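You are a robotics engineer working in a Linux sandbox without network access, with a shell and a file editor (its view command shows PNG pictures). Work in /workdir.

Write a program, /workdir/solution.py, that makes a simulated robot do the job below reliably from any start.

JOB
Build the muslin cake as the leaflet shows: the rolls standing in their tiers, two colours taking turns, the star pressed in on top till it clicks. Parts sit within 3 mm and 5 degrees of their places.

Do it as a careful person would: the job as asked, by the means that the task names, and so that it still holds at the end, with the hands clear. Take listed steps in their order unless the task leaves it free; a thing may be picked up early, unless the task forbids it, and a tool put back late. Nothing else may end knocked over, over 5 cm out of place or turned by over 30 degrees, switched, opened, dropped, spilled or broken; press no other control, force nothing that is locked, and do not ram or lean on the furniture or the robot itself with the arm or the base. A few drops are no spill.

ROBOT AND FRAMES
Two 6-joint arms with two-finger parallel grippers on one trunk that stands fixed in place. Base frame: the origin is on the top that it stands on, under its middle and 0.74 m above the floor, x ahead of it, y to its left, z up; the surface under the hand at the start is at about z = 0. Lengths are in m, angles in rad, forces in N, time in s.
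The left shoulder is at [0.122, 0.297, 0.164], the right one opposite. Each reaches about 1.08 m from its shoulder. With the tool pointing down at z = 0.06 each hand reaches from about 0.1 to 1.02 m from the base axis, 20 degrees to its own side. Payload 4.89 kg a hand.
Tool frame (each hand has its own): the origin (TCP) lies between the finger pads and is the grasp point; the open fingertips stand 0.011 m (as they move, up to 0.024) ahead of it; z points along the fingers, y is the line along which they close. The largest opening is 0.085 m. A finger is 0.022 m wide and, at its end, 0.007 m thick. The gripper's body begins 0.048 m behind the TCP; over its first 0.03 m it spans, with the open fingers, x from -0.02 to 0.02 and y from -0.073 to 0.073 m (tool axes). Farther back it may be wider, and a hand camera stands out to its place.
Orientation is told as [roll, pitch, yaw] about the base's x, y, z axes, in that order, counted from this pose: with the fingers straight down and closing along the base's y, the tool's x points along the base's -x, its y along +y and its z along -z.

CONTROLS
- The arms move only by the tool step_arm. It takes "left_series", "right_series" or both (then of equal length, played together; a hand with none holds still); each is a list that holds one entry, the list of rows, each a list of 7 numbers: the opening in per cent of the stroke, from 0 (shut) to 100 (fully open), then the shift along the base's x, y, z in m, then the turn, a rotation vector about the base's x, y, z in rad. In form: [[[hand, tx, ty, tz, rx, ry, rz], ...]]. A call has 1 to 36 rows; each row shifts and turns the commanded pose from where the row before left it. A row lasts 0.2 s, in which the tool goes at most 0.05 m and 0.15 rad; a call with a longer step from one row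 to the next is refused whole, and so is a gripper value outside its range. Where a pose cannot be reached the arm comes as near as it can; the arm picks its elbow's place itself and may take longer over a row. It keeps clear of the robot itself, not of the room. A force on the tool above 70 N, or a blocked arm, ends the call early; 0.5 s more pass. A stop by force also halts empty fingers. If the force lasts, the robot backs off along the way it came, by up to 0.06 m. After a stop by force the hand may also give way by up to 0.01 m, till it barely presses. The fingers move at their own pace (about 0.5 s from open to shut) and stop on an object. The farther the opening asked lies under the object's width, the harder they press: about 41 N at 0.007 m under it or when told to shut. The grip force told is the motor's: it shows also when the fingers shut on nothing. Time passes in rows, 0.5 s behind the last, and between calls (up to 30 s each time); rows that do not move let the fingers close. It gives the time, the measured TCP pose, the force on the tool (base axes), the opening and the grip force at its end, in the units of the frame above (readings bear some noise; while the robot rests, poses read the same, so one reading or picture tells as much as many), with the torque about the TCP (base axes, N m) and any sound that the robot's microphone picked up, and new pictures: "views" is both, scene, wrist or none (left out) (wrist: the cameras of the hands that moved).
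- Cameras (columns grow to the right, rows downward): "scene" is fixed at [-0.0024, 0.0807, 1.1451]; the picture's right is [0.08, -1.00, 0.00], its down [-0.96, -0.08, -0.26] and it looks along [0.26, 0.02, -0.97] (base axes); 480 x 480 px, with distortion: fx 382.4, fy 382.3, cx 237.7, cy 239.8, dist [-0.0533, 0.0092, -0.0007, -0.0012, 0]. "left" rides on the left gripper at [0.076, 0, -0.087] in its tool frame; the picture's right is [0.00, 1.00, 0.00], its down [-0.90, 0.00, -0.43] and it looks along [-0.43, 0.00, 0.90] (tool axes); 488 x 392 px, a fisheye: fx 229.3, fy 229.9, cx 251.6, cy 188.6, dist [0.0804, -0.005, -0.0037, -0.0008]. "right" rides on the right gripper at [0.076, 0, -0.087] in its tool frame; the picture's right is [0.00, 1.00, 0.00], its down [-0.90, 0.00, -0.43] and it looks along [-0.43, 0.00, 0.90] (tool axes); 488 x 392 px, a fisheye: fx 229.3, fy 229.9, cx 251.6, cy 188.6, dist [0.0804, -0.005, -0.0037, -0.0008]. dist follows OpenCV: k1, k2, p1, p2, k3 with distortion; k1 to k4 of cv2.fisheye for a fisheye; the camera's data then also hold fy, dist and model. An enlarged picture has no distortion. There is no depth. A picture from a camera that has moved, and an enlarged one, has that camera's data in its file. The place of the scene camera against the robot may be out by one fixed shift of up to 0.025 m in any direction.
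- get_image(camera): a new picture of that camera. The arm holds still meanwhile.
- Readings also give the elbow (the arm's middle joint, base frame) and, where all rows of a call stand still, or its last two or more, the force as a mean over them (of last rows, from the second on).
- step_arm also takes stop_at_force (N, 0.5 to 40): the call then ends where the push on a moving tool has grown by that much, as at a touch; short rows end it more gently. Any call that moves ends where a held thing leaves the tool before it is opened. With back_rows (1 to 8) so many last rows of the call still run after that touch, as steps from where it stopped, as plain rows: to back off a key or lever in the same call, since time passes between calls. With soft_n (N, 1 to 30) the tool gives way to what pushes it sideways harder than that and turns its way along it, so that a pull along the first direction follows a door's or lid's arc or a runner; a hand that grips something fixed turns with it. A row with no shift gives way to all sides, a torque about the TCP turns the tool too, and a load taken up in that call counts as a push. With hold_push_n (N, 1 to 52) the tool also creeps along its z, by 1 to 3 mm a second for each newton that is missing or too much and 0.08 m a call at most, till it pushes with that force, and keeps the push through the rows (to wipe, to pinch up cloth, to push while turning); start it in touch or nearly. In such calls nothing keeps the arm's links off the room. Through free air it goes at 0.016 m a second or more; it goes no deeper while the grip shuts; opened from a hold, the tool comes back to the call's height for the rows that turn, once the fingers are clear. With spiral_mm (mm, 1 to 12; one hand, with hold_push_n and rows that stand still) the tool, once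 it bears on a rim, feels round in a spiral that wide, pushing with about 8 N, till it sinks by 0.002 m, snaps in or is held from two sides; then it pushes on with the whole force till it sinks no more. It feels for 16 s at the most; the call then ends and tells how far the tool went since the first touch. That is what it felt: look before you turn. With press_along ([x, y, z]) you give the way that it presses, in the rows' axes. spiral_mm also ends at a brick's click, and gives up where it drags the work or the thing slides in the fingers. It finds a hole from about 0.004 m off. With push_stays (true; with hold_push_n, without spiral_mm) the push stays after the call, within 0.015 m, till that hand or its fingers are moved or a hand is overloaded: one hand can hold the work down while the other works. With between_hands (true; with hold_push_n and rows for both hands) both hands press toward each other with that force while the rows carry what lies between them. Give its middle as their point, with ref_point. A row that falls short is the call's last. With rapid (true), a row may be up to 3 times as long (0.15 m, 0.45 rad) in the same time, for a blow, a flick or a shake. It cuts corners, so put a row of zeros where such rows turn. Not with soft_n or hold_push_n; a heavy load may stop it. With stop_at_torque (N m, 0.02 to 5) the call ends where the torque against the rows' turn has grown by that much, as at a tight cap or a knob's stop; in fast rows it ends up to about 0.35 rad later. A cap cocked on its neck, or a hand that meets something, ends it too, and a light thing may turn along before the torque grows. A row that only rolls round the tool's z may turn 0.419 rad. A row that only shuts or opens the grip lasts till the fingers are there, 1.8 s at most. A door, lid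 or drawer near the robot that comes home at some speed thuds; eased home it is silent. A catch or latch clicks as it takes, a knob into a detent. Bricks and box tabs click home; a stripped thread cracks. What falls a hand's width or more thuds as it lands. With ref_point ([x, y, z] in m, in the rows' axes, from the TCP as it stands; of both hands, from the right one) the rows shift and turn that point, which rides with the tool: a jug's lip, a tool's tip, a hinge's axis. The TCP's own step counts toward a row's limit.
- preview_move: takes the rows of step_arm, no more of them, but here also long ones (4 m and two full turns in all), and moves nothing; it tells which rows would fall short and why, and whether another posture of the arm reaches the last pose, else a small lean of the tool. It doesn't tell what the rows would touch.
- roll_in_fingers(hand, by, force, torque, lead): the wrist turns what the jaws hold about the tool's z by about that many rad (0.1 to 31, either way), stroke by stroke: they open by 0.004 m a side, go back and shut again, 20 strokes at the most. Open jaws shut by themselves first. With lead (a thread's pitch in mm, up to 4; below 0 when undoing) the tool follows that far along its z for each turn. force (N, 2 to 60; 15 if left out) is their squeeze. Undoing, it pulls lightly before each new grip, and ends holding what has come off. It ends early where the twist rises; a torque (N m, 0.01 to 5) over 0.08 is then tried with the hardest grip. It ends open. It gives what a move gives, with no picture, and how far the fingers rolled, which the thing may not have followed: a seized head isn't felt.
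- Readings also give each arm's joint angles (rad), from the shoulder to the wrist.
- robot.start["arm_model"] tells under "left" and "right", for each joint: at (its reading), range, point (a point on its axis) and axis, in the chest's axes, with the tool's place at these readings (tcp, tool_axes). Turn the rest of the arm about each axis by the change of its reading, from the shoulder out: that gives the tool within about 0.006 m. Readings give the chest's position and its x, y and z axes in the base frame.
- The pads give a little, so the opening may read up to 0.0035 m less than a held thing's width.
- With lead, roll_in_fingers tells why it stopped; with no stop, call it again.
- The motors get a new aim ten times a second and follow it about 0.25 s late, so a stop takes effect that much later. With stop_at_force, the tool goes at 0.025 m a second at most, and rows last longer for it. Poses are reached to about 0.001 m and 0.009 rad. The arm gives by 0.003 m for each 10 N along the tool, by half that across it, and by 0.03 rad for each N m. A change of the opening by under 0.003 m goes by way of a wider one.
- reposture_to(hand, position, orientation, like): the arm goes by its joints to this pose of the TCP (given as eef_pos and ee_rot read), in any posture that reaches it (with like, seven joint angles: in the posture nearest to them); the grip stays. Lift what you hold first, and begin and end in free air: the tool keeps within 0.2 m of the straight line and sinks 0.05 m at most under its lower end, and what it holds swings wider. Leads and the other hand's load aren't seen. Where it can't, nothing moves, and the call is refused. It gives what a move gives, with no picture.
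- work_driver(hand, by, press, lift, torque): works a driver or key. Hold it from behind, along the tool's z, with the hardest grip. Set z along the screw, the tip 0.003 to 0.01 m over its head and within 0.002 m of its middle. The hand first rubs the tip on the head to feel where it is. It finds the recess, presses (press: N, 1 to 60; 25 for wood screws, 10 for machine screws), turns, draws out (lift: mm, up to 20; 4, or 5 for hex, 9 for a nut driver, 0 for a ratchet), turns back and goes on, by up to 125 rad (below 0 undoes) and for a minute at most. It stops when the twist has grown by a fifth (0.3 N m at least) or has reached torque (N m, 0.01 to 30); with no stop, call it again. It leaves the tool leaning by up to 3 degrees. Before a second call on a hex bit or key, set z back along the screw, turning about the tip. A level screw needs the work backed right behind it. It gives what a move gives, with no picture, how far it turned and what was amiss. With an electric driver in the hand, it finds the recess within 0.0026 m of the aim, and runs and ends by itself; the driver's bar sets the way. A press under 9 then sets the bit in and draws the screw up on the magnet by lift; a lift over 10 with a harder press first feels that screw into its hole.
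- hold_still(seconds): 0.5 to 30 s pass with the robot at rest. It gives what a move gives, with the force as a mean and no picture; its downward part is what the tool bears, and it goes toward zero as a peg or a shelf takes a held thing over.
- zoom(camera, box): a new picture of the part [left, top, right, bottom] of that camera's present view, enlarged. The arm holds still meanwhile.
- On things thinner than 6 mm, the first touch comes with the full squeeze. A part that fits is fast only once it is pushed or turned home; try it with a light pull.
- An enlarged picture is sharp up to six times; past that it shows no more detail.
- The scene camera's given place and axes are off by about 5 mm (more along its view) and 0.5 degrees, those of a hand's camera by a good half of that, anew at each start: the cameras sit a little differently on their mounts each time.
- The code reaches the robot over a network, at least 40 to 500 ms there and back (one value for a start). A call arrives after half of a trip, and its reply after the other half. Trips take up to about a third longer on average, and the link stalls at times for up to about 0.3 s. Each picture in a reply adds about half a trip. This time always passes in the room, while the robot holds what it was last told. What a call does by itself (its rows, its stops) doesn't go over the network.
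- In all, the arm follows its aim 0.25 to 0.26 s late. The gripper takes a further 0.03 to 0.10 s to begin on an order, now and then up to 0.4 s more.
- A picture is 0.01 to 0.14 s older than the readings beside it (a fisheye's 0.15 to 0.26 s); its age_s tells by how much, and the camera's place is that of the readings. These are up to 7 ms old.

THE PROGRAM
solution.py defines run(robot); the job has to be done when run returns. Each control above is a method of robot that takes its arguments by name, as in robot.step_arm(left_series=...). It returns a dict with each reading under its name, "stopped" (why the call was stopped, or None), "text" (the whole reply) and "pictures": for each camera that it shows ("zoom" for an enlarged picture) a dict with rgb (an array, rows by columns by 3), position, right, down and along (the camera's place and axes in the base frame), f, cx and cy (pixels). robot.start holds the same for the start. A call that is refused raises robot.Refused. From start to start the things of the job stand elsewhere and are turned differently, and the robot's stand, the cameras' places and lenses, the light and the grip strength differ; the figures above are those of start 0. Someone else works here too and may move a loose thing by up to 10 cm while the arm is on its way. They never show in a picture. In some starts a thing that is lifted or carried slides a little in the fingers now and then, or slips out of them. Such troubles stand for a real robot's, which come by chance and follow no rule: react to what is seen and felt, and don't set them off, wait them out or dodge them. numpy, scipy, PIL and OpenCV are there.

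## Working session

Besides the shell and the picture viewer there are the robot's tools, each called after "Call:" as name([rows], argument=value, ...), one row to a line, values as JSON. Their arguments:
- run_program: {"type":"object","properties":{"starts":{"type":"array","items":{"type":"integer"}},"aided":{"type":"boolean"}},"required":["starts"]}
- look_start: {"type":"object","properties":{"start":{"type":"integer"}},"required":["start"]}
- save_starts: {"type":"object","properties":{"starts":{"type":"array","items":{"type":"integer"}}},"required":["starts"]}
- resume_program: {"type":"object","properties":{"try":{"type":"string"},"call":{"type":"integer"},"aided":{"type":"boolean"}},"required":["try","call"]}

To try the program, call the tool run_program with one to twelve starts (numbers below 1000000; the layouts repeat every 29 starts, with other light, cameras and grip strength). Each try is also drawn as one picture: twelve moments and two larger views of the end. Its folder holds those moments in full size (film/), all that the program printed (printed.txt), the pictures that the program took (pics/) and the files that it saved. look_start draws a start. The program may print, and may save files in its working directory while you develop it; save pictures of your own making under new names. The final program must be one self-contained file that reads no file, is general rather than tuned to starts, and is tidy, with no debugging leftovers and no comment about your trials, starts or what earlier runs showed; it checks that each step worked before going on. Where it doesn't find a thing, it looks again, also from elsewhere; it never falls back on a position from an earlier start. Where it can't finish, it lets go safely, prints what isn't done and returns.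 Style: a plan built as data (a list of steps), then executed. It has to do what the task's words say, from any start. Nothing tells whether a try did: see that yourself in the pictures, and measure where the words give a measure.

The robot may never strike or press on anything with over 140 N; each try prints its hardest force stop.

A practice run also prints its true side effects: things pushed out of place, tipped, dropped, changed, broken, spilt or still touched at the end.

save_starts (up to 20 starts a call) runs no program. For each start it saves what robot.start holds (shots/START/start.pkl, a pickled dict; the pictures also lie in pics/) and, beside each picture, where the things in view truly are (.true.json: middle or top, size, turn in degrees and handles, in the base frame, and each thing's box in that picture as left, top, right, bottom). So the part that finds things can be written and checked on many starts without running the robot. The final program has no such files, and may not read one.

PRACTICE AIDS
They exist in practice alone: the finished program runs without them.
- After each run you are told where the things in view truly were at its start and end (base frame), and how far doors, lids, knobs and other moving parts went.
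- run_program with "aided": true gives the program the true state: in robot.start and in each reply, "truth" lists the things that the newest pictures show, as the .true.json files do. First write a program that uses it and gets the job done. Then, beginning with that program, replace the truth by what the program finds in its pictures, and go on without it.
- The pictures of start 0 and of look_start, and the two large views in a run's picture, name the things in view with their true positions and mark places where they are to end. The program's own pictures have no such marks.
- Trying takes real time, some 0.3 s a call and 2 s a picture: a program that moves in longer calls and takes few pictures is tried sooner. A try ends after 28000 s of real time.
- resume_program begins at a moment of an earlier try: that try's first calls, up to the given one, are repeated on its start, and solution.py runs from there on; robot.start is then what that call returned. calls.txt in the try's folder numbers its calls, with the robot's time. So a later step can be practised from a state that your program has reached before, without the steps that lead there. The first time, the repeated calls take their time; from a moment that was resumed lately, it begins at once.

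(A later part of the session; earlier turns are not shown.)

```bash
cd /workdir; cat src/50_arm.py src/60_room.py
```

```text
# ------------------------------------------------------------------- moving

ROW_SHIFT, ROW_TURN, MOST_ROWS = 0.04, 0.14, 36
TUCKED = 0.3
TOUCH = 3.0


def eased(rows):
    """Shares of a way, row by row, with a gentle start and end."""
    if rows <= 1:
        return np.ones(1)
    steps = np.r_[0.4, np.ones(int(np.ceil(max(rows - 1.4, 0)))), 0.7, 0.3]
    return np.cumsum(steps) / steps.sum()


def straight(a, b, pace=ROW_SHIFT):
    """Poses row by row from a to b."""
    swing, tip = wrap(b.yaw - a.yaw), b.lean - a.lean
    rows = max(np.linalg.norm(b.p - a.p) / pace, np.hypot(swing, tip) / ROW_TURN)
    return [Pose(a.p + s * (b.p - a.p), a.yaw + s * swing, a.lean + s * tip) for s in eased(rows)]


class Arm(Kinematics):
    """Moves one arm and reads its sensors."""

    def __init__(self, robot, name):
        super().__init__(robot.start, name)
        self.robot, self.name = robot, name
        self.lens = robot.start["pictures"][name]
        self.mount, self.tint = np.zeros(6), np.ones(3)
        self.opening = STROKE
        self.load, self.heard = None, ""
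        self.read(robot.start)
        self.aim_p, self.aim_axes = self.p, self.axes

    def read(self, reply):
        self.reply = reply
        self.p = np.array(reply[self.name + "_eef_pos"])
        self.axes = Rotation.from_euler("xyz", reply[self.name + "_ee_rot"]).as_matrix() @ FINGERS_DOWN
        self.width = reply[self.name + "_width"]
        self.force = np.array(reply[self.name + "_force"])
        self.heard += str(reply.get("heard", ""))

    @property
    def held(self):
        """The part in the hand, as it stands in the room."""
        return self.load.held_in(self.p, self.axes)

    @property
    def pose(self):
        across, closing, along = self.aim_axes.T
        return Pose(self.aim_p, np.arctan2(-closing[0], closing[1]), np.arctan2(across[2], -along[2]))

    def is_at(self, pose):
        return np.linalg.norm(self.p - pose.p) < 0.004 and np.linalg.norm(turn_between(self.axes, pose.axes)) < 0.03

    def rows(self, poses):
        p, axes, rows = self.aim_p, self.aim_axes, []
        for pose in poses:
            row = [100 * self.opening / STROKE, *(pose.p - p), *turn_between(axes, pose.axes)]
            rows.append([float(value) for value in row])
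            p, axes = pose.p, pose.axes
        return {self.name + "_series": [rows]}

    def follow(self, poses, **options):
        """Goes through the poses; tells whether it came to the last one."""
        for first in range(0, len(poses), MOST_ROWS):
            part = poses[first:first + MOST_ROWS]
            self.read(self.robot.step_arm(**self.rows(part), **options))
            self.aim_p, self.aim_axes = part[-1].p, part[-1].axes
            astray = (self.reply["stopped"] or np.linalg.norm(self.p - self.aim_p) > 0.0035
                      or np.linalg.norm(turn_between(self.axes, self.aim_axes)) > 0.03)
            if astray:
                self.aim_p, self.aim_axes = self.p, self.axes
            if self.load and self.width < self.opening + 0.002:
                lost, self.load = self.held, None
                raise Setback(f"the {lost} slipped out of the fingers", lost.foot)
            if astray:
                return False
        return True

    def go(self, pose, pace=ROW_SHIFT, **options):
        """Moves straight to a pose; tells whether it came there."""
        for _ in range(3):
            if self.follow(straight(self.pose, pose, pace), **options):
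                return True
            if self.reply["stopped"]:
                break
        return False

    def feel(self, pose):
        """Moves straight to a pose, unless it touches something on the way."""
        return self.go(pose, 0.005, stop_at_force=TOUCH)

    def slide(self, by, force):
        """Moves by so much, giving way to what guides the tool aside, unless it lands on something."""
        self.follow(straight(self.pose, self.pose.shifted(by), 0.003), stop_at_force=force, soft_n=1.5)
        self.aim_p, self.aim_axes = self.p, self.axes

    def settle(self, pose, point, tolerance):
        """Corrects the aim till a point of the tool is over where this pose puts it."""
        for share in (0.9, 0.7, 0.5, 0.5):
            miss = (pose.p + pose.axes @ point - self.p - self.axes @ point) * [1, 1, 0]
            if np.linalg.norm(miss) < tolerance:
                break
            self.follow([self.pose.shifted(share * miss)])

    def set_opening(self, opening):
        self.opening = round(float(np.clip(opening, 0, STROKE)), 4)
        self.follow([self.pose])

    def allowed(self, poses):
        """Asks the robot whether it would follow this way."""
        picks = np.unique(np.linspace(0, len(poses) - 1, MOST_ROWS).round().astype(int))
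        try:
            reply = self.robot.preview_move(**self.rows([poses[i] for i in picks]))
        except self.robot.Refused:
            return True
        return "short" not in reply["text"]

    def swing(self, a, b):
        """Poses row by row from a to b: a straight line, but round the arm's own foot."""
        ends = []
        for pose in (a, b):
            facing = self.facing_in(pose)
            angle = facing + wrap(bearing(pose.p - self.base) - facing)
            ends.append([angle, apart(pose.p, self.base), pose.p[2],
                         facing + wrap(pose.yaw - facing) - angle, pose.lean])
        s = np.linspace(0, 1, 60)
        angle, radius, z, yaw, lean = np.linspace(*ends, len(s)).T
        arc = np.clip(abs(angle[-1] - angle[0]), 1e-4, 2.5)
        chord = np.sin(arc) / (np.sin((1 - s) * arc) / radius[0] + np.sin(s * arc) / radius[-1])
        radius = np.maximum(chord, np.minimum(radius, TUCKED))
        way = np.c_[self.base[0] + radius * np.cos(angle), self.base[1] + radius * np.sin(angle), z,
                    yaw + angle, lean]
        step = np.diff(way, axis=0)
        time = np.r_[0, np.cumsum(1e-6 + np.maximum(np.linalg.norm(step[:, :3], axis=1) / ROW_SHIFT,
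                                                    np.linalg.norm(step[:, 3:], axis=1) / ROW_TURN))]
        rows = np.column_stack([np.interp(eased(time[-1]) * time[-1], time, column) for column in way.T])
        return [Pose(row[:3], row[3], row[4]) for row in rows]

    def camera(self):
        """The view that the camera would have now, without taking a picture."""
        along, right = self.axes @ turn([0, -CAMERA_DIP, 0])[:, 2], self.axes[:, 1]
        return dict(self.lens, position=self.p + self.axes @ CAMERA, right=right, along=along,
                    down=np.cross(along, right))

    def picture(self, points=None):
        """A new picture: the whole view, or an enlarged one that takes in these points."""
        if points is None:
            return self.robot.get_image(camera=self.name)["pictures"][self.name]
        uv = View(self.camera(), self.mount).pixels(points).reshape(-1, 2)
        size = np.array(self.lens["rgb"].shape[1::-1])
        half = int(np.clip(np.ptp(uv, axis=0).max() / 2, 41, size.min() / 2 - 1))
        u, v = np.clip((uv.min(0) + uv.max(0)) / 2, half, size - half).astype(int).tolist()
        return self.robot.zoom(camera=self.name, box=[u - half, v - half, u + half, v + half])["pictures"]["zoom"]

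    def station(self, outward, reach, z, roll=0.0, lean=0.0):
        """A pose told from the arm's own foot, alike for both arms in the mirror."""
        facing = -self.side * outward
        return Pose(self.ahead(facing, reach, z), facing - self.side * roll, lean)

    def body(self, pose):
        """All of the arm's balls."""
        return np.vstack([self.column, carried(hand_balls(self.opening), pose), *(self.links(pose) or ())])


# ------------------------------------------------------------------ the room

PARKINGS = [(1.6, 0.42, 0.42), (2.5, 0.28, 0.5), (0.8, 0.26, 0.52), (0.0, 0.24, 0.55)]
# By how much the berths may shrink, step by step, for a way that must be gone.
GIVES = (0.0, 0.006, 0.012)


class Clearance:
    """Tells how much room one arm has to spare in a pose, with the other standing as given."""

    def __init__(self, room, arm, parking=None, without=None, give=0.0, grown=False):
        other = room.other(arm)
        self.room, self.arm, self.give = room, arm, give
        self.other = other.body(parking or other.pose)
        pillars = [pillar for thing in room.loose + room.cake if thing is not without for pillar in thing.pillars()]
        self.pillars = np.vstack([np.reshape(pillars, (-1, 4)), room.clutter])
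        self.span = room.grown_span(arm) if grown else room.span(arm)

    def room_gap(self, body):
        x, y, z, radius = body.T
        low, high = body.min(0) - 0.16, body.max(0) + 0.16
        near = self.pillars[((self.pillars[:, :2] > low[:2]) & (self.pillars[:, :2] < high[:2])).all(1)
                            & (self.pillars[:, 3] > low[2])]
        gaps = [(self.room.wall - x - radius).min(), pillar_gap(body, near) if len(near) else 1.0]
        for edge, middle, _ in self.room.leaflets:
            face = z * np.cos(LEAFLET_SLOPE) - (x - edge) * np.sin(LEAFLET_SLOPE)
            sides = abs(y - middle) - LEAFLET_WIDTH / 2 - 0.005
            gaps.append((np.max([face, sides, z - LEAFLET_LENGTH * np.sin(LEAFLET_SLOPE)], 0) - radius).min() - 0.006)
        return min(gaps)

    def __call__(self, pose, opening=STROKE, berth=WIDE_BERTH, load=None):
        """The least of all gaps, less what each should be; load is given as balls in the tool frame."""
        links = self.arm.links(pose)
        if links is None or not self.span[0] <= self.arm.facing_in(pose) <= self.span[1]:
            return -1.0
        hand = carried(hand_balls(opening), pose)
        lowest = (hand[:, 2] - hand[:, 3]).min()
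        if load is not None:
            hand = np.vstack([hand, carried(load, pose)])
        moving = np.vstack([hand, links[1]])
        gaps = (self.room_gap(np.vstack(links)[3:]) - LINK_BERTH, ball_gap(moving, MAST) - 0.005,
                ball_gap(hand, links[0]) - 0.022, ball_gap(hand, self.arm.column) - 0.015,
                ball_gap(moving, self.other[:4]) - 0.02,
                ball_gap(np.vstack([moving, links[0]]), self.other[4:]) - 0.045)
        return min(lowest - 0.002, self.room_gap(hand) - berth, min(gaps) + self.give)


class Room:
    """What is known to stand where, and the ways of the arms through it."""

    def __init__(self, robot):
        self.arms = [Arm(robot, "left"), Arm(robot, "right")]
        self.loose, self.cake, self.leaflets = [], [], []
        self.clutter = np.zeros((0, 4))
        self.wall = max(0.66, *(arm.p[0] + 0.07 for arm in self.arms))

    def other(self, arm):
        return self.arms[arm is self.arms[0]]

    def span(self, arm):
        """The bearings between which an arm can turn without its shoulder meeting a tall part."""
        pillars = [pillar for thing in self.loose + self.cake for pillar in thing.pillars()]
        return arm.swivel(arm.facing_in(arm.pose), [pillar for pillar in pillars if pillar[3] > UNDER_SHOULDER])

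    def grown_span(self, arm):
        """The bearings that will be left to an arm that works at the finished cake."""
        if not self.cake:
            return self.span(arm)
        middle = self.cake[0].foot
        ends = arm.swivel(wrap(arm.facing(middle)), [[*middle[:2], BOARD.rim_in, 1.0]])
        return np.clip(ends, *self.span(arm))

    def view(self, arm, picture, without=None):
        robot = np.vstack([MAST] + [each.body(each.pose) for each in self.arms])
        parts = self.cake + [each.held for each in self.arms if each.load and each.load is not without]
        return View(picture, arm.mount, arm.tint, robot, [part for part in parts if part is not without])

    def look(self, arm):
        return self.view(arm, arm.picture())

    def zoom(self, arm, centre, radius, without=None):
        """An enlarged view of a ball of the room; the part to be measured is not taken to hide anything."""
        outline = circle(centre, radius, View(arm.camera()).axes[:, 2], 12)
        return self.view(arm, arm.picture(outline), without)

    def ways(self, arm, goal, start=None, load=None, without=None, give=0.0):
        """Free ways to a pose, the plainest first: up, across and down, if need be with a detour."""
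        clearance, start, load = Clearance(self, arm, None, without, give), start or arm.pose, load or arm.load
        load = load.balls() if load else None

        def free(poses, berth, least=0.0):
            halves = [Pose((a.p + b.p) / 2, a.yaw + wrap(b.yaw - a.yaw) / 2, (a.lean + b.lean) / 2)
                      for a, b in zip(poses, poses[1:])]
            return all(clearance(pose, arm.opening, berth, load) >= least for pose in poses + halves)

        least = min(0.0, *(clearance(pose, arm.opening, NARROW_BERTH, load) - 0.002 for pose in (start, goal)))
        for stops in self.routes(arm, start, goal) if clearance(goal, arm.opening, NARROW_BERTH) > -0.02 else ():
            up, down = straight(start, stops[0]), straight(stops[-1], goal)
            if free(up, NARROW_BERTH, least) and free(down, NARROW_BERTH, least):
                over = [pose for a, b in zip(stops, stops[1:]) for pose in arm.swing(a, b)]
                if free(over, WIDE_BERTH - give, max(least, -0.01)):
                    yield (up if abs(stops[0].p[2] - start.p[2]) > 1e-3 else []) + over + (
                        down if abs(stops[-1].p[2] - goal.p[2]) > 1e-3 else [])

    @staticmethod
    def routes(arm, start, goal):
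        """The corners of ways to try: level ones, then ones by way of points spread over the arm's range."""
        high = max(start.p[2], goal.p[2])
        for z in np.arange(high, max(high + 0.01, 0.46), 0.03):
            yield [start.at_height(z), goal.at_height(z)]
        first, last = (-arm.side * arm.facing_in(pose) for pose in (start, goal))
        for share, reach, z, rise, fall in Halton(5, scramble=False).random(60)[1:]:
            via = arm.station(first + share * (last - first), 0.26 + 0.3 * reach, 0.24 + 0.24 * z)
            yield [start.at_height(start.p[2] + rise * (via.p[2] - start.p[2])), via,
                   goal.at_height(goal.p[2] + fall * (via.p[2] - goal.p[2]))]

    def try_travel(self, arm, goal, gives=GIVES[:1]):
        """Moves an arm to a pose by a free way; tells whether it came there."""
        for _ in range(3):
            if arm.is_at(goal):
                break
            ways = (way for give in gives for way in itertools.islice(self.ways(arm, goal, give=give), 8))
            way = next(filter(arm.allowed, ways), None)
            if way is None:
                break
            if not arm.follow(way) and arm.reply["stopped"]:
                raise Setback(f"the {arm.name} arm was stopped: {arm.reply['stopped']}", arm.p)
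        return arm.is_at(goal)

    def travel(self, arm, goal):
        if not self.try_travel(arm, goal, GIVES):
            raise Setback(f"the {arm.name} arm has no free way")

    def parkings(self, arm):
        """Where an arm may wait, the best place first."""
        low, high = sorted(-arm.side * np.array(self.span(arm)))
        first, last = sorted(-arm.side * np.array(self.grown_span(arm)))
        return [arm.station(np.clip(np.clip(outward, first + 0.05, last - 0.05), low + 0.05, high - 0.05), reach, z)
                for outward, reach, z in PARKINGS]

    def park(self, arm):
        return any(self.try_travel(arm, parking, GIVES) for parking in self.parkings(arm))

    def make_way(self, arm, parking):
        """Parks the other arm as given, if need be after this one; tells whether that could be done."""
        other = self.other(arm)
        return self.try_travel(other, parking) or (self.park(arm) and self.try_travel(other, parking, GIVES))

    def free_spots(self, arm, thing):
        """Places where an arm could set a part down, those with much room near the cake first."""
        clearance = Clearance(self, arm, without=thing)
        middle, ys = self.cake[0].foot, [part.foot[1] for part in self.loose + self.cake]
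        keep_off = [(middle, BOARD.radius + 0.07), (thing.middle, 0.08), (MAST[0], 0.17)]
        keep_off += [(each.base, 0.245 + thing.shape.radius) for each in self.arms]
        spots = []
        for spot in itertools.product(np.arange(0.14, 0.52, 0.02), np.arange(min(*ys, -0.3), max(*ys, 0.3), 0.02), [0]):
            if (all(apart(spot, place) > distance for place, distance in keep_off) and apart(spot, arm.base) < 0.85
                    and clearance.span[0] < arm.facing(spot) < clearance.span[1]):
                gap = clearance.room_gap(np.array([[*spot[:2], 0.01, thing.shape.radius]]))
                cost = apart(spot, middle) + 0.3 * apart(spot, thing.middle) - 5 * min(gap, 0.06)
                spots += [(cost, spot)] * bool(gap > 0.025)
        return [np.array(spot) for _, spot in sorted(spots)]
```

```bash
cd /workdir; cat src/70_lookout.py src/90_plan.py; cat dev.py
```

```text
# ------------------------------------------------------------- looking round

# Outward angle, reach, roll and lean of the poses from which each arm surveys the table.
SURVEY = [(-1.2, 0.5, 0, -0.3), (-1.0, 0.3, 0, -0.3), (-0.4, 0.4, -1.5, -0.3), (-0.2, 0.4, -1.5, 0.7),
          (0.4, 0.33, 0, 0.35), (0.4, 0.4, 1.5, -0.3), (1.0, 0.5, 1.5, -0.3), (1.2, 0.5, 0, 0.7),
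          (1.2, 0.5, -1.5, -0.3), (1.8, 0.3, -1.5, -0.3), (1.8, 0.3, -1.5, 0.35)]
# Reach, height, roll and lean of the poses from which it looks at both arms' feet without turning its shoulder.
FOOT_SURVEY = [(0.32, 0.35, -2.1, 0.0), (0.4, 0.27, -2.8, 0.0), (0.32, 0.35, 0.0, 0.0), (0.32, 0.35, 0.0, 0.7)]
SURVEY_HEIGHT = 0.33
TABLE = np.array([[-0.12, -1.15], [0.76, 1.15]])
# Scores from which a find needs no closer look. White, yellow and gold things always get one.
SURE = {"blue": 0.55, "green": 0.55, "pink": 0.55, "wood": 0.75}

Vantage = namedtuple("Vantage", "pose sight")


class Lookout:
    """Finds the parts and keeps the room's list of them true."""

    def __init__(self, room):
        self.room = room
        self.arm = room.arms[0]
        self.first_views, self.refuted, self.sweeps = {}, [], 0

    def vantages(self, point, distance, leans=(-0.25, 0.1, 0.45, 0.8)):
        """The arm and parking that can best look at a point, and the poses to look from."""
        room, choices = self.room, []
        ahead = CAMERA + distance * turn([0, 0.2 - CAMERA_DIP, 0])[:, 2]
        poses = [pose_with(ahead, point, yaw, lean) for yaw in np.arange(12) * np.pi / 6 for lean in leans]
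        for arm in room.arms:
            parking = room.parkings(room.other(arm))[0]
            clearance = Clearance(room, arm, parking)
            found = [Vantage(pose, (point - pose.p - pose.axes @ CAMERA) / distance)
                     for pose in poses if clearance(pose, berth=0.04) > 0.005]
            choices.append((len(found) * (2 if arm is self.arm else 1), arm, parking, found))
        return sorted(choices, key=lambda choice: -choice[0])

    def tour(self, arm, parking, vantages, count, first=-UP):
        """Visits a few vantages that differ most, beginning with the one that looks most nearly along first."""
        def marks(vantage):
            return np.r_[vantage.sight, 0.25 * heading(vantage.pose.yaw)]

        def merit(vantage):
            effort = 0.03 * abs(wrap(vantage.pose.yaw - arm.pose.yaw))
            if not visited:
                return vantage.sight @ first - effort
            return min(np.linalg.norm(marks(vantage) - marks(other)) for other in visited) - effort

        visited, left = [], list(vantages)
        if not left or not self.room.make_way(arm, parking):
            return
        self.arm = arm
        while left and len(visited) < count:
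            vantage = left.pop(np.argmax([merit(each) for each in left]))
            if self.room.try_travel(arm, vantage.pose):
                visited.append(vantage)
                yield arm

    def visit(self, point, distance, count, first=-UP, **choice):
        for farther in (1.0, 1.35, 1.8):
            _, arm, parking, vantages = self.vantages(point, farther * distance, **choice)[0]
            if len(vantages) >= 2 * count:
                break
        return self.tour(arm, parking, vantages, count, first)

    def overlay(self, views, low, high):
        """A scan of each arm's views, with all that is known by now about its camera."""
        return Scan([View(view.picture, arm.mount, arm.tint, view.robot, view.parts)
                     for arm in views for view in views[arm]], low, high)

    def check_feet(self):
        """Looks round the arms' feet before they first turn: a shoulder would hit a tall part there."""
        room = self.room
        outward = {arm: -arm.side * arm.facing_in(arm.pose) for arm in room.arms}
        self.first_views = {arm: [] for arm in room.arms}
        for station, arm in itertools.product(FOOT_SURVEY, room.arms):
            room.try_travel(arm, arm.station(outward[arm], *station))
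            self.first_views[arm].append(room.look(arm))
        for arm in room.arms:
            arm.tint = table_tint(self.first_views[arm])
        for arm in room.arms:
            claims = self.claims(self.overlay(self.first_views, arm.base - 0.3, arm.base + 0.3))
            room.loose += self.likeliest([claim for claim in claims
                                          if claim.score > 0.25 and apart(claim.middle, arm.base) < 0.25])

    def sweep(self):
        """Pictures of the whole table, for each arm's camera; each time from other places."""
        room, views = self.room, {}
        change, self.sweeps = (0.0, 1.0, -0.8)[self.sweeps % 3], self.sweeps + 1
        for arm in room.arms:
            room.park(arm)
        for arm in room.arms:
            views[arm] = self.first_views.pop(arm, [])
            for outward, reach, roll, lean in SURVEY[::-1]:
                pose = arm.station(outward + 0.2 * change, reach + 0.04 * change,
                                   SURVEY_HEIGHT + 0.04 * (len(room.cake) > 13), roll, lean)
                if room.try_travel(arm, pose):
                    views[arm].append(room.look(arm))
            room.park(arm)
            arm.tint = table_tint(views[arm])
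        return views

    def survey(self):
        """Looks over the whole table; the first time, it also finds how the cameras sit."""
        room, views = self.room, self.sweep()
        if not room.leaflets or not all(arm.mount.any() for arm in room.arms):
            scan = self.overlay(views, *TABLE)
            room.leaflets = scan.leaflets()
            room.wall = max([edge + 0.19 for edge, _, _ in room.leaflets] or [room.wall])
            room.loose = self.likeliest(self.claims(scan))
            self.calibrate()
        self.take_stock(self.overlay(views, *TABLE))

    def calibrate(self):
        trays = [thing for thing in self.room.loose if isinstance(thing.shape, Tray)]
        for arm in self.room.arms:
            choices = [(min(len(vantages), 30) * tray.score * np.sqrt(tray.shape.radius), tray, parking, vantages)
                       for tray in trays
                       for _, each, parking, vantages in self.vantages(tray.along(0.04), 0.25) if each is arm]
            for _, tray, parking, vantages in sorted(choices, key=lambda choice: -choice[0]):
                if arm.mount.any():
                    break
                views = [self.room.zoom(arm, tray.along(tray.shape.rim_top), tray.shape.rim_out + 0.025)
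                         for _ in self.tour(arm, parking, vantages, 5)]
                mount, miss = fit_mount(views, tray)
                if miss < 1.1:
                    arm.mount = mount

    def claims(self, scan):
        """What looks like a part and is neither robot, leaflet nor cake."""
        room = self.room

        def possible(claim):
            x, y, _ = claim.middle
            return (all(apart(claim.middle, arm.base) > 0.08 for arm in room.arms) and np.hypot(x, y) > 0.055
                    and all(x < edge or abs(y - middle) > LEAFLET_WIDTH / 2 for edge, middle, _ in room.leaflets)
                    and x < room.wall - 0.03 and not any(claim.overlaps(part) for part in room.cake))

        return [claim for claim in scan.claims() if possible(claim)]

    def lacking(self, claim, known):
        """Whether a part of this kind is still unaccounted for, and the place is not taken."""
        count = next(count for *kind, count in KIT if tuple(kind) == claim.kind)
        held = [arm.load for arm in self.room.arms if arm.load]
        same = [thing for thing in known + held + self.room.cake if thing.kind == claim.kind]
        return len(same) < count and not any(claim.overlaps(thing) for thing in known)

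    def likeliest(self, claims, known=()):
        known = list(known)
        for claim in claims:
            if self.lacking(claim, known):
                known.append(claim)
        return known

    def take_stock(self, scan):
        """Replaces what was believed about the scanned area; whatever is doubtful gets a closer look."""
        room, claims = self.room, self.claims(scan)

        def matches(a, b):
            return a.kind == b.kind and a.upright == b.upright and apart(a.middle, b.middle) < 0.008

        def promise(claim):
            remote = min([apart(claim.middle, thing.middle) for thing in known + room.cake], default=0.0)
            return claim.score - 0.5 * max(remote - 0.2, 0) - 0.15 * any(matches(claim, old) for old in self.refuted)

        believed = [thing for thing in room.loose if thing.sure]
        known = [thing for thing in believed
                 if not scan.covers(thing.middle) or any(matches(claim, thing) for claim in claims)]
        known = self.likeliest([claim for claim in claims
                                if claim.upright and claim.score > SURE.get(claim.colour, np.inf)], known)
        claims = sorted(claims + [thing for thing in believed if thing not in known], key=promise, reverse=True)
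        room.loose = self.likeliest(claims, known)
        for check, patience in ((self.standing, 6), (self.lying, 3)):
            misses = Counter()
            for claim in claims:
                if misses[claim.kind] < patience and self.lacking(claim, known):
                    found = check(claim)
                    known = self.likeliest([found] if found else [], known)
                    if not found:
                        misses[claim.kind] += 1
                        self.refuted.append(claim)
        room.loose = [replace(thing, sure=True) for thing in known]
        inside = ((room.clutter[:, :2] > (scan.x.min(), scan.y.min()))
                  & (room.clutter[:, :2] < (scan.x.max(), scan.y.max()))).all(1)
        clutter = [cell for cell in scan.clutter()
                   if all(apart(cell, (x, y)) > radius + 0.02
                          for thing in known + room.cake for x, y, radius, _ in thing.pillars())]
        room.clutter = np.vstack([room.clutter[~inside], np.reshape(clutter, (-1, 4))])

    def star_views(self, star):
        visits = self.visit(star.middle, 0.22, 2, heading(0) - UP, leans=(-0.25, 0.1))
        return [self.room.zoom(arm, star.middle, 0.05 if star.upright else 0.07) for arm in visits]

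    def standing(self, claim):
        """The part as a close look shows it, if it stands upright there."""
        thing = claim.stood()
        if claim.shape is STAR:
            views = self.star_views(thing)
            return fit_star(views, thing) if len(views) == 2 else None
        for arm in self.visit(thing.top, 0.24, 1):
            view = self.room.zoom(arm, thing.top, thing.shape.radius + 0.035)
            return fit_roll(view, thing, 0.03) if isinstance(thing.shape, Roll) else fit_tray(view, thing, 0.02)
        return None

    def lying(self, claim):
        """The star as a close look shows it, or the roll as a look at one of its ends does, if it lies there."""
        thing = claim.laid(bearing(claim.axis))
        if claim.shape is STAR:
            views = self.star_views(thing)
            return fit_lying_star(views, thing) if len(views) == 2 else None
        for sight in (thing.axis, -thing.axis, thing.side) if isinstance(claim.shape, Roll) else ():
            for arm in self.visit(thing.middle, 0.25, 1, sight - 0.5 * UP, leans=(-0.6, -0.4)):
                found = fit_lying_roll(self.room.zoom(arm, thing.middle, 0.075), thing)
                if found:
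                    return found
        return None

    def look_round(self, place):
        """Takes stock of the table round a place."""
        point = place * [1, 1, 0]
        views = [self.room.look(arm) for arm in self.visit(point, 0.36, 4, leans=(-0.1, 0.2, 0.45))]
        if len(views) > 1:
            self.take_stock(Scan(views, point - 0.16, point + 0.16))


# ------------------------------------------------------------------ the plan

TRIES = 6

Tier = namedtuple("Tier", "tray roll ring count colours")
Step = namedtuple("Step", "words action shape colour tier index", defaults=(None,) * 4)

TIERS = [Tier(BOARD, MUSLIN, 0.0454, 6, ("blue", "white")),
         Tier(WIDE, CLOTH, 0.0344, 6, ("yellow", "green")),
         Tier(NARROW, SOCK, 0.0243, 5, ("pink",))]


def make_plan():
    plan = [Step("look round the arms' feet", Builder.check_feet),
            Step("find the board and the parts", Builder.find_parts),
            Step("choose where the rings begin", Builder.turn_pattern),
            Step("move the parts that the cake would cut off", Builder.gather)]
    for tier in TIERS:
        if tier.tray is not BOARD:
            plan.append(Step(f"put the {tier.tray.name} on the peg", Builder.stack_tier, tier.tray, "wood"))
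        for index, colour in zip(range(tier.count), itertools.cycle(tier.colours)):
            plan.append(Step(f"stand {tier.roll.name} {index + 1} ({colour}) in the {tier.tray.name}",
                             Builder.stand_roll, tier.roll, colour, tier, index))
    return plan + [Step("press the star in", Builder.press_star, STAR, "gold"),
                   Step("take the hands clear", Builder.clear_hands)]


def run(robot):
    plan = make_plan()
    builder = Builder(robot, plan)
    for number, step in enumerate(plan):
        if not builder.attempt(step):
            builder.let_go()
            print("Not done: " + "; ".join(left.words for left in plan[number:]))
            return
    print("The cake is built.")


# ---- development wrapper
import time, pickle, traceback
LOG=open('log.txt','w'); T0=time.process_time()
def log(*a,**k): print(*a,file=LOG,flush=True,**k)
def mm(v): return np.round(np.asarray(v,float)*1e3,1).tolist()
def show(x):
    if isinstance(x,Thing): return f"<{x} {mm(x.foot)} ax{np.round(np.degrees(x.axis[:2]),1).tolist()} s{x.score:.2f}>"
    if isinstance(x,Pose): return f"P({mm(x.p)},{x.yaw:.2f},{x.lean:.2f})"
    if isinstance(x,Move): return f"M({x.merit*1e3:.1f},{x.arm.name},park{mm(x.parking.p)},{show(x.grip)},{x.seat and (round(float(x.seat.yaw),2),x.seat.offset)})"
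    if isinstance(x,(tuple,list)): return '('+', '.join(show(y) for y in x[:25])+')'
    if isinstance(x,np.ndarray): return str(mm(x))
    return str(x)[:60]
TRUTH=[[],None]
def true(t):
    if not isinstance(t,Thing) or not TRUTH[0]: return ''
    x=min(TRUTH[0],key=lambda x:np.linalg.norm(x['centre']-t.middle)+5*abs(x['size'][2]-t.shape.height)*0)
    d=t.middle-x['centre']; A=TRUTH[1]
    return f"T{mm(d)} cam{mm([d@heading(A),d@heading(A+np.pi/2)])} tilt {x['tilt']} yaw {x['yaw']}"+(f" {x['name']} {x['size']}" if t.shape is STAR or np.linalg.norm(d)>.01 else '')
def trace(owner,name,args=()):
    f=owner[name] if isinstance(owner,dict) else getattr(owner,name)
    def g(*a,**k):
        t=time.process_time(); r=f(*a,**k); log(' ',name,*[show(a[i]) for i in args],'->',show(r),'%.1fs'%(time.process_time()-t),true(r or a[1]) if args else ''); return r
    if isinstance(owner,dict): owner[name]=g
    else: setattr(owner,name,g)
for n in ('fit_shifted_roll','fit_shifted_star','fit_roll','fit_tray','fit_star','fit_lying_roll','fit_mount'): trace(globals(),n,(1,))
trace(Builder,'choose')
_follow=Arm.follow
def follow(self,poses,**o):
    try: return _follow(self,poses,**o)
    finally:
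        g=poses[-1]; r=self.reply
        log('    mv',NCALL[0],self.name[0],len(poses),show(g),'err',mm(self.p-g.p),np.round(turn_between(g.axes,self.axes)*1e3).astype(int).tolist(),'F',np.round(self.force,1).tolist(),'w',mm(self.width),'G%.0f'%r[self.name+'_grip_force'] if self.load else '',*o,(r['stopped'] or '').replace('the force on the tool changed by as much as was asked','F').split('; the commanded')[0],{k:v for k,v in r.items() if not k.startswith(('left','right','chest','stopped in')) and k not in('text','pictures','stopped','clock','truth')} or '', r['text'].replace('\n',' | ') if 'spiral_mm' in o else '')
Arm.follow=follow
_attempt=Builder.attempt
def attempt(self,step):
    log('==',step.words,'clock',self.room.arms[0].reply.get('clock'),self.room.arms[1].reply.get('clock'),'cpu %.0f'%(time.process_time()-T0),'wall %.0f'%(time.time()-W0))
    r=_attempt(self,step)
    if step.action is Builder.turn_pattern: log('phase',self.phase)
    if step.shape is None: log('loose',*[show(t) for t in self.room.loose+self.room.cake],sep='\n   '); log('leaflets',self.room.leaflets,len(self.room.clutter))
    return r
Builder.attempt=attempt
_init=Setback.__init__
def init(self,*a): _init(self,*a); log('!! SETBACK',a)
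Setback.__init__=init
PICS=[]
_view=Room.view
def view(self,arm,picture,without=None):
    v=_view(self,arm,picture,without); log('    pic',NCALL[0],arm.name,'zoom' if not v.fisheye else 'wide')
    PICS.append(dict(call=NCALL[0],arm=arm.name,pic=dict(picture,rgb=cv2.imencode('.png',picture['rgb'])[1]),mount=arm.mount,tint=arm.tint,robot=v.robot,parts=[(t.shape.name,t.colour,t.foot,t.axis) for t in v.parts],p=arm.p,axes=arm.axes,load=arm.load and (arm.load.shape.name,arm.load.colour,arm.load.foot,arm.load.axis),truth=TRUTH[0]))
    return v
Room.view=view
NCALL=[0]
class Counting:
    def __init__(self,r): self.r=r
    def __getattr__(self,n):
        f=getattr(self.r,n)
        if n in('start','Refused'): return f
        def g(**k):
            NCALL[0]+=1; r=f(**k)
            if r.get('truth') is not None and r.get('pictures'): TRUTH[:]=[r['truth'] if isinstance(r['truth'],list) else r['truth']['things'],bearing(list(r['pictures'].values())[0]['along'])]
            if n=='preview_move' and 'short' in r['text']: log('    preview',r['text'][-230:])
            return r
        return g
_run=run
def run(robot):
    global W0; W0=time.time()
    try: _run(Counting(robot))
    except BaseException: log(traceback.format_exc()); print(traceback.format_exc()[-600:])
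    import resource
    log('end cpu %.0f'%(time.process_time()-T0),'wall %.0f'%(time.time()-W0),'maxrss MB',resource.getrusage(resource.RUSAGE_SELF).ru_maxrss//1024)
    pickle.dump(PICS,open('views.pkl','wb'))
```

```bash
cd /workdir; sed -n 1,310p src/80_builder.py
```

```text
# -------------------------------------------------------------- the handwork

FINGER_ROOM, LET_GO, SQUEEZE = 0.014, 0.005, 0.008
HOVER, OVER_TABLE = 0.03, 0.004
OFF_CENTRE, LAST_GRIP = 0.004, 0.012
GOOD_SLACK = 0.012
RELAYS = 5
LEANS, LYING_LEANS = (0.0, 0.25, -0.25, 0.5, -0.5, 0.75, -0.7, 1.0), (1.0, 0.8, -0.55, -0.75)
IN_PLACE, NEAT = 0.003, 0.0013
SLIDES = (0.0, -0.005, -0.01, -0.015)

# Shifts in mm, outward and along the ring, with which a roll is tried past the post and then past the rim.
PAST_POST = [(2.5, 0), (4, 1.5), (4, -1.5), (5.5, 0), (5.5, 3), (5.5, -3)]
PAST_RIM = [-0.6, -1.4, -0.6, -2.2, -3.0]

# How a part is to be held (its axis so far off the pads' middle, the fingertips so deep) and where it goes.
Seat = namedtuple("Seat", "foot yaw offset depth")
Move = namedtuple("Move", "merit arm parking grip seat")


def grip_width(thing):
    """The width of what the fingers close on. A lying star is taken by two of its points."""
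    if thing.shape is STAR:
        return STAR.thickness if thing.upright else STAR.span
    return 2 * (thing.shape.post if isinstance(thing.shape, Tray) else thing.shape.radius)


def grip_top(shape):
    """Height of the upper end of what the fingers close on."""
    return shape.post_top if isinstance(shape, Tray) else shape.height


def hand_on(thing, yaw, lean, offset, depth):
    """The pose in which the hand holds a part."""
    pad = min(depth / 2, 0.011)
    pose = pose_with([offset, 0, fingertip(grip_width(thing)) - pad],
                     thing.along(grip_top(thing.shape) - depth + pad), yaw, lean)
    hand = carried(hand_balls(grip_width(thing)), pose)
    return pose.shifted(UP * max(0.0, OVER_TABLE - (hand[:, 2] - hand[:, 3]).min()))


def search_pattern(step):
    """Shifts that cover the plane round a point, the smallest first."""
    shifts = [step * (a * heading(0) + b * heading(np.pi / 3)) for a in range(-3, 4) for b in range(-3, 4)]
    return sorted(shifts, key=np.linalg.norm)[:31]


def upright_pose(load, foot, yaw):
    """The pose in which the part in the hand stands upright with its foot there."""
    return pose_with(load.foot, foot, yaw, np.arctan2(load.axis[0], -load.axis[2]))


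def resting_pose(load, spot, yaw):
    """The pose in which the part in the hand stands on a spot; or lies there, if the hand cannot lean so far."""
    pose = upright_pose(load, spot, yaw)
    if abs(pose.lean) < 1.1:
        return pose
    return pose_with(load.middle, spot + load.laid(0.0).middle[2] * UP, yaw, pose.lean - np.sign(pose.lean) * np.pi / 2)


class Builder:
    """Carries out the steps of the plan."""

    def __init__(self, robot, plan):
        self.plan, self.troubles = plan, (Setback, robot.Refused, ValueError)
        self.room = Room(robot)
        self.lookout = Lookout(self.room)
        self.phase, self.workers = 0.0, self.room.arms
        self.move = None

    @property
    def tray(self):
        return [part for part in self.room.cake if isinstance(part.shape, Tray)][-1]

    @property
    def holding(self):
        return [arm for arm in self.room.arms if arm.load]

    @property
    def clicked(self):
        return any(sound in self.move.arm.heard for sound in ("snap", "click"))

    # ---- where things go

    def slot(self, tier, index):
        """The bearing of a place in a tier's ring, and the foot of a roll in it."""
        step = 2 * np.pi / tier.count
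        snug = 0.0001 / tier.ring * ((tier.count - 2) / 2 - index) * (index < tier.count - 1)
        angle = self.phase + index * step + snug
        return angle, self.tray.along(tier.tray.floor) + tier.ring * heading(angle)

    def seats(self, step):
        """The ways to put a step's part in its place."""
        shape, tray = step.shape, self.tray
        if isinstance(shape, Tray):
            return [Seat(tray.along(tray.shape.post_top), yaw, 0.0, shape.grip_depth) for yaw in np.arange(8) * np.pi / 4]
        if shape is STAR:
            return [Seat(tray.along(NARROW.post_top - STAR.peg), self.phase + side * np.pi / 2, 0.0, STAR.grip_depth)
                    for side in (1, -1)]
        angle, foot = self.slot(step.tier, step.index)
        if step.index == step.tier.count - 1:
            return [Seat(foot + (LAST_GRIP + 0.002) * UP, angle + turned, 0.0, LAST_GRIP) for turned in (0, np.pi)]
        return [Seat(foot, angle + np.radians(27) + turned, side * OFF_CENTRE, shape.grip_depth)
                for turned, side in ((0, 1), (np.pi, -1))]

    def goal(self, step):
        """The step's part as it is to stand in the cake."""
        foot = self.slot(step.tier, step.index)[1] if step.tier else self.seats(step)[0].foot
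        return Thing(step.shape, step.colour, foot, UP, side=heading(self.phase + np.pi / 2))

    def approach(self, load, seat):
        """The poses from which the hand looks at the cake and from which it lowers the part into its seat."""
        over = max(part.top[2] for part in self.room.cake)
        final = upright_pose(load, seat.foot, seat.yaw)
        entry = final.shifted((over + 0.016 - seat.foot[2]) * UP)
        ahead = 0.012 if isinstance(load.shape, Roll) else -0.004
        camera = self.tray.foot - ahead * heading(seat.yaw)
        viewing = pose_with(CAMERA, camera, seat.yaw, final.lean).at_height(entry.p[2] + 0.02)
        return viewing, entry, final

    # ---- choosing how

    def seat_slack(self, clearance, thing, seat):
        """The room that an arm has for putting a part in its seat."""
        standing = replace(thing, foot=seat.foot, axis=UP)
        pose = hand_on(standing, seat.yaw, 0.0, seat.offset, seat.depth)
        viewing, entry, final = self.approach(standing.seen_from(pose.p, pose.axes), seat)
        opening = grip_width(standing) + LET_GO
        return min(clearance(viewing, opening), clearance(entry, opening, NARROW_BERTH),
                   clearance(final, opening, -GOOD_SLACK))

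    def room_for(self, arm, step, parkings=len(PARKINGS)):
        """The most room that an arm can have for putting a step's part in its place."""
        room, part = self.room, self.goal(step)
        clearances = [Clearance(room, arm, parking, grown=True) for parking in room.parkings(room.other(arm))[:parkings]]
        return max(self.seat_slack(clearance, part, seat) for clearance in clearances for seat in self.seats(step))

    @staticmethod
    def grip_slack(clearance, thing, pose):
        opening = grip_width(thing) + FINGER_ROOM
        slack = clearance(pose, opening, NARROW_BERTH)
        for back in (0.03, 0.065) * bool(slack > -0.005):
            slack = min(slack, clearance(pose.backed(back), opening, NARROW_BERTH))
        return slack

    def grips(self, thing, offset, depth, leans):
        """Poses in which a part could be taken."""
        if thing.upright:
            yaws = bearing(thing.side) + np.array([0, np.pi]) if thing.shape is STAR else np.arange(24) * np.pi / 12
            return [hand_on(thing, yaw, lean, offset, depth) for yaw in yaws for lean in leans]
        holds = [(thing, STAR.point_depth)] if thing.shape is STAR else list(itertools.product(
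            [thing, replace(thing, foot=thing.top, axis=-thing.axis)], [depth, 1.3 * depth]))
        return [hand_on(end, bearing(end.axis) + np.pi * (lean < 0), lean, 0.0, deep)
                for end, deep in holds for lean in leans]

    def handy(self, thing):
        """Whether one of the working arms could easily take a part: a standing one straight from above,
        a lying one so that it can stand it up."""
        room = self.room
        poses = self.grips(thing, 0.0, thing.shape.grip_depth, [0.0] if thing.upright else LYING_LEANS)
        for arm in self.workers:
            clearance = Clearance(room, arm, room.parkings(room.other(arm))[0], thing, grown=True)
            if any(self.grip_slack(clearance, thing, pose) > 0.004 and clearance(pose.shifted(0.2 * UP)) > 0
                   for pose in poses):
                return True
        return False

    def tops_cake(self, arm):
        """Whether an arm can work from all sides over the finished cake."""
        room, over = self.room, self.room.cake[0].foot + 0.3 * UP
        clearance = Clearance(room, arm, room.parkings(room.other(arm))[0], grown=True)
        return all(any(clearance(Pose(over, yaw + turned), 0.04) > 0 for turned in (0, np.pi)) for yaw in (0, 1, 2))

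    def direct_moves(self, clearance, parking, thing, step):
        """Ways for an arm to take a part straight from above and put it into the cake."""
        arm, grips = clearance.arm, {}
        for seat in self.seats(step) if thing.upright else ():
            slack = self.seat_slack(clearance, thing, seat)
            if slack < -GIVES[1]:
                continue
            if seat.offset not in grips:
                grips[seat.offset] = [(self.grip_slack(clearance, thing, pose), pose)
                                      for pose in self.grips(thing, seat.offset, seat.depth, [0.0])]
            for room_to_grip, pose in grips[seat.offset]:
                if room_to_grip > 0:
                    effort = (0.001 * abs(wrap(pose.yaw - seat.yaw)) + 0.0005 * abs(wrap(pose.yaw - arm.pose.yaw))
                              + 0.004 * (arm is not self.lookout.arm) + 0.001 * (seat.offset < 0)
                              + 0.008 * (arm.links(pose.shifted(0.2 * UP)) is None))
                    yield Move(min(slack, room_to_grip, GOOD_SLACK) - effort, arm, parking, pose, seat)

    def relay_moves(self, clearance, parking, thing, step):
        """Ways for an arm to take a part somehow, so as to stand it on a handier spot."""
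        spots = self.room.free_spots(clearance.arm, thing)[:40:2]
        if not any(self.handy(replace(thing, foot=spot, axis=UP)) for spot in spots):
            return
        for pose in self.grips(thing, 0.0, thing.shape.grip_depth, LEANS if thing.upright else (*LYING_LEANS, 0.0)):
            slack = self.grip_slack(clearance, thing, pose)
            lean = max(abs(pose.lean), abs(upright_pose(thing.seen_from(pose.p, pose.axes), thing.foot, 0.0).lean))
            if slack > -0.002:
                yield Move(min(slack, 0.02) - 0.012 * min(lean, np.pi - lean), clearance.arm, parking, pose, None)

    def moves(self, planner, things, step):
        """Parts with moves to make with them: a few good ones for each parking, the tight ones last."""
        room, tight = self.room, []
        for number, thing in itertools.product(range(len(PARKINGS)), things):
            moves = []
            for arm in room.arms:
                parking = room.parkings(room.other(arm))[number]
                found = planner(Clearance(room, arm, parking, thing), parking, thing, step)
                moves += sorted(found, key=lambda move: -move.merit)[:12:3]
            for move in sorted(moves, key=lambda move: -move.merit):
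                if move.merit > 0.002:
                    yield thing, move
                else:
                    tight.append((thing, move))
        yield from sorted(tight, key=lambda pair: -pair[1].merit)[:12]

    def workable(self, thing, move):
        """Parks the other arm for a move, and tells whether all the ways of that move are free."""
        room, arm = self.room, move.arm
        if not room.make_way(arm, move.parking):
            return False
        hover, load = self.hover(thing, move.grip), thing.seen_from(move.grip.p, move.grip.axes)
        if move.seat and not any(room.ways(arm, self.approach(load, move.seat)[0], hover, load, thing)):
            return False
        way = next(room.ways(arm, hover), None)
        return way is not None and arm.allowed(way[::2] + straight(hover, move.grip, 0.01))

    def choose(self, step):
        """A part and a move with it: into the cake, else to a better spot, else out of the way of the part needed."""
        room = self.room
        things = [thing for thing in room.loose if thing.kind == (step.shape, step.colour)]
        things.sort(key=lambda thing: apart(thing.foot, self.tray.foot))
        self.workers = [arm for arm in room.arms if self.room_for(arm, step) > -GIVES[1]]

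        def distance(other):
            gaps = [apart(other.middle, thing.middle) - 0.13 for thing in things]
            gaps += [apart(other.middle, arm.base) - 0.27 for arm in room.arms if other.top[2] > UNDER_SHOULDER]
            return min(gaps)

        others = sorted((other for other in room.loose if things and other not in things and distance(other) < 0),
                        key=distance)
        for planner, some in [(self.direct_moves, things), (self.relay_moves, things), (self.relay_moves, others)]:
            for thing, move in self.moves(planner, some, step):
                if self.workable(thing, move):
                    return thing, move
        raise Setback(f"no {step.colour} {step.shape.name} is in sight and reach")

    # ---- taking and setting down

    @staticmethod
    def hover(thing, grip):
        """The pose on the way to a grip in which the fingertips are a little short of the part."""
        shape, along = thing.shape, grip.axes[:, 2]
        nearest = min((end - grip.p) @ along for end in (thing.foot, thing.top))
        nearest -= shape.radius * np.linalg.norm(np.cross(thing.axis, along)) * isinstance(shape, Roll)
        return grip.backed(fingertip(0.01) - nearest + HOVER)

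    def measure(self, arm, thing, reach):
        """The part as the hand's camera shows it from where it is."""
        shape = thing.shape
        if isinstance(shape, Tray):
            view = self.room.zoom(arm, thing.along(shape.rim_top), shape.rim_out + reach + 0.004, thing)
            return fit_tray(view, thing, reach)
        if shape is STAR:
            found = fit_star([self.room.zoom(arm, thing.middle, 0.045, thing)], thing)
            alike = found and apart(found.foot, thing.foot) < reach and abs(np.dot(found.side, thing.side)) > 0.99
            return found if alike else None
        if not thing.upright:
            return thing
        return fit_roll(self.room.zoom(arm, thing.top, shape.radius + reach + 0.002, thing), thing, reach)

    def take(self, thing, move):
        room, arm, width = self.room, move.arm, grip_width(thing)
        self.move, self.lookout.arm = move, arm
        arm.opening = round(width + FINGER_ROOM, 4)
        room.travel(arm, self.hover(thing, move.grip))
        found = self.measure(arm, thing, 0.012)
        if not found:
            thing.sure = False
            raise Setback(f"the {thing} is not where it was", thing.middle)
        shift = found.middle - thing.middle
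        grip, thing.foot = move.grip.shifted(shift), thing.foot + shift
        near = self.hover(thing, grip).backed(0.004 - HOVER)
        arm.go(near, 0.02)
        arm.settle(near, np.zeros(3), 0.0008)
        if not arm.feel(arm.pose.shifted(grip.p - near.p)):
            raise Setback(f"the fingers did not get down to the {thing}", thing.middle)
        arm.set_opening(width - SQUEEZE)
        if abs(arm.width - width + 0.001) > 0.003:
            raise Setback(f"the fingers did not close on the {thing}", thing.middle)
        room.loose.remove(thing)
        if isinstance(thing.shape, Roll) and thing.axis @ arm.axes[:, 2] > 0:
            thing = replace(thing, foot=thing.top, axis=-thing.axis)
        load = thing.seen_from(arm.p, arm.axes)
        arm.load = replace(load, foot=load.foot * [1, 0, 1], axis=load.axis * [1, 0, 1] / np.hypot(*load.axis[::2]))
        if not arm.go(arm.pose.shifted(0.012 * UP), 0.01) or not arm.go(self.hover(thing, grip).shifted(0.012 * UP), 0.02):
            raise Setback(f"the {thing} could not be lifted")

    def release(self, arm):
        """Opens the fingers a little and draws them back. Gives the part as it was left."""
        thing, arm.load = arm.held, None
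        arm.set_opening(arm.opening + SQUEEZE + LET_GO)
        clear = self.hover(thing, arm.pose)
        arm.feel(clear.backed(0.004 - HOVER))
        arm.go(clear, 0.02)
        return thing
```

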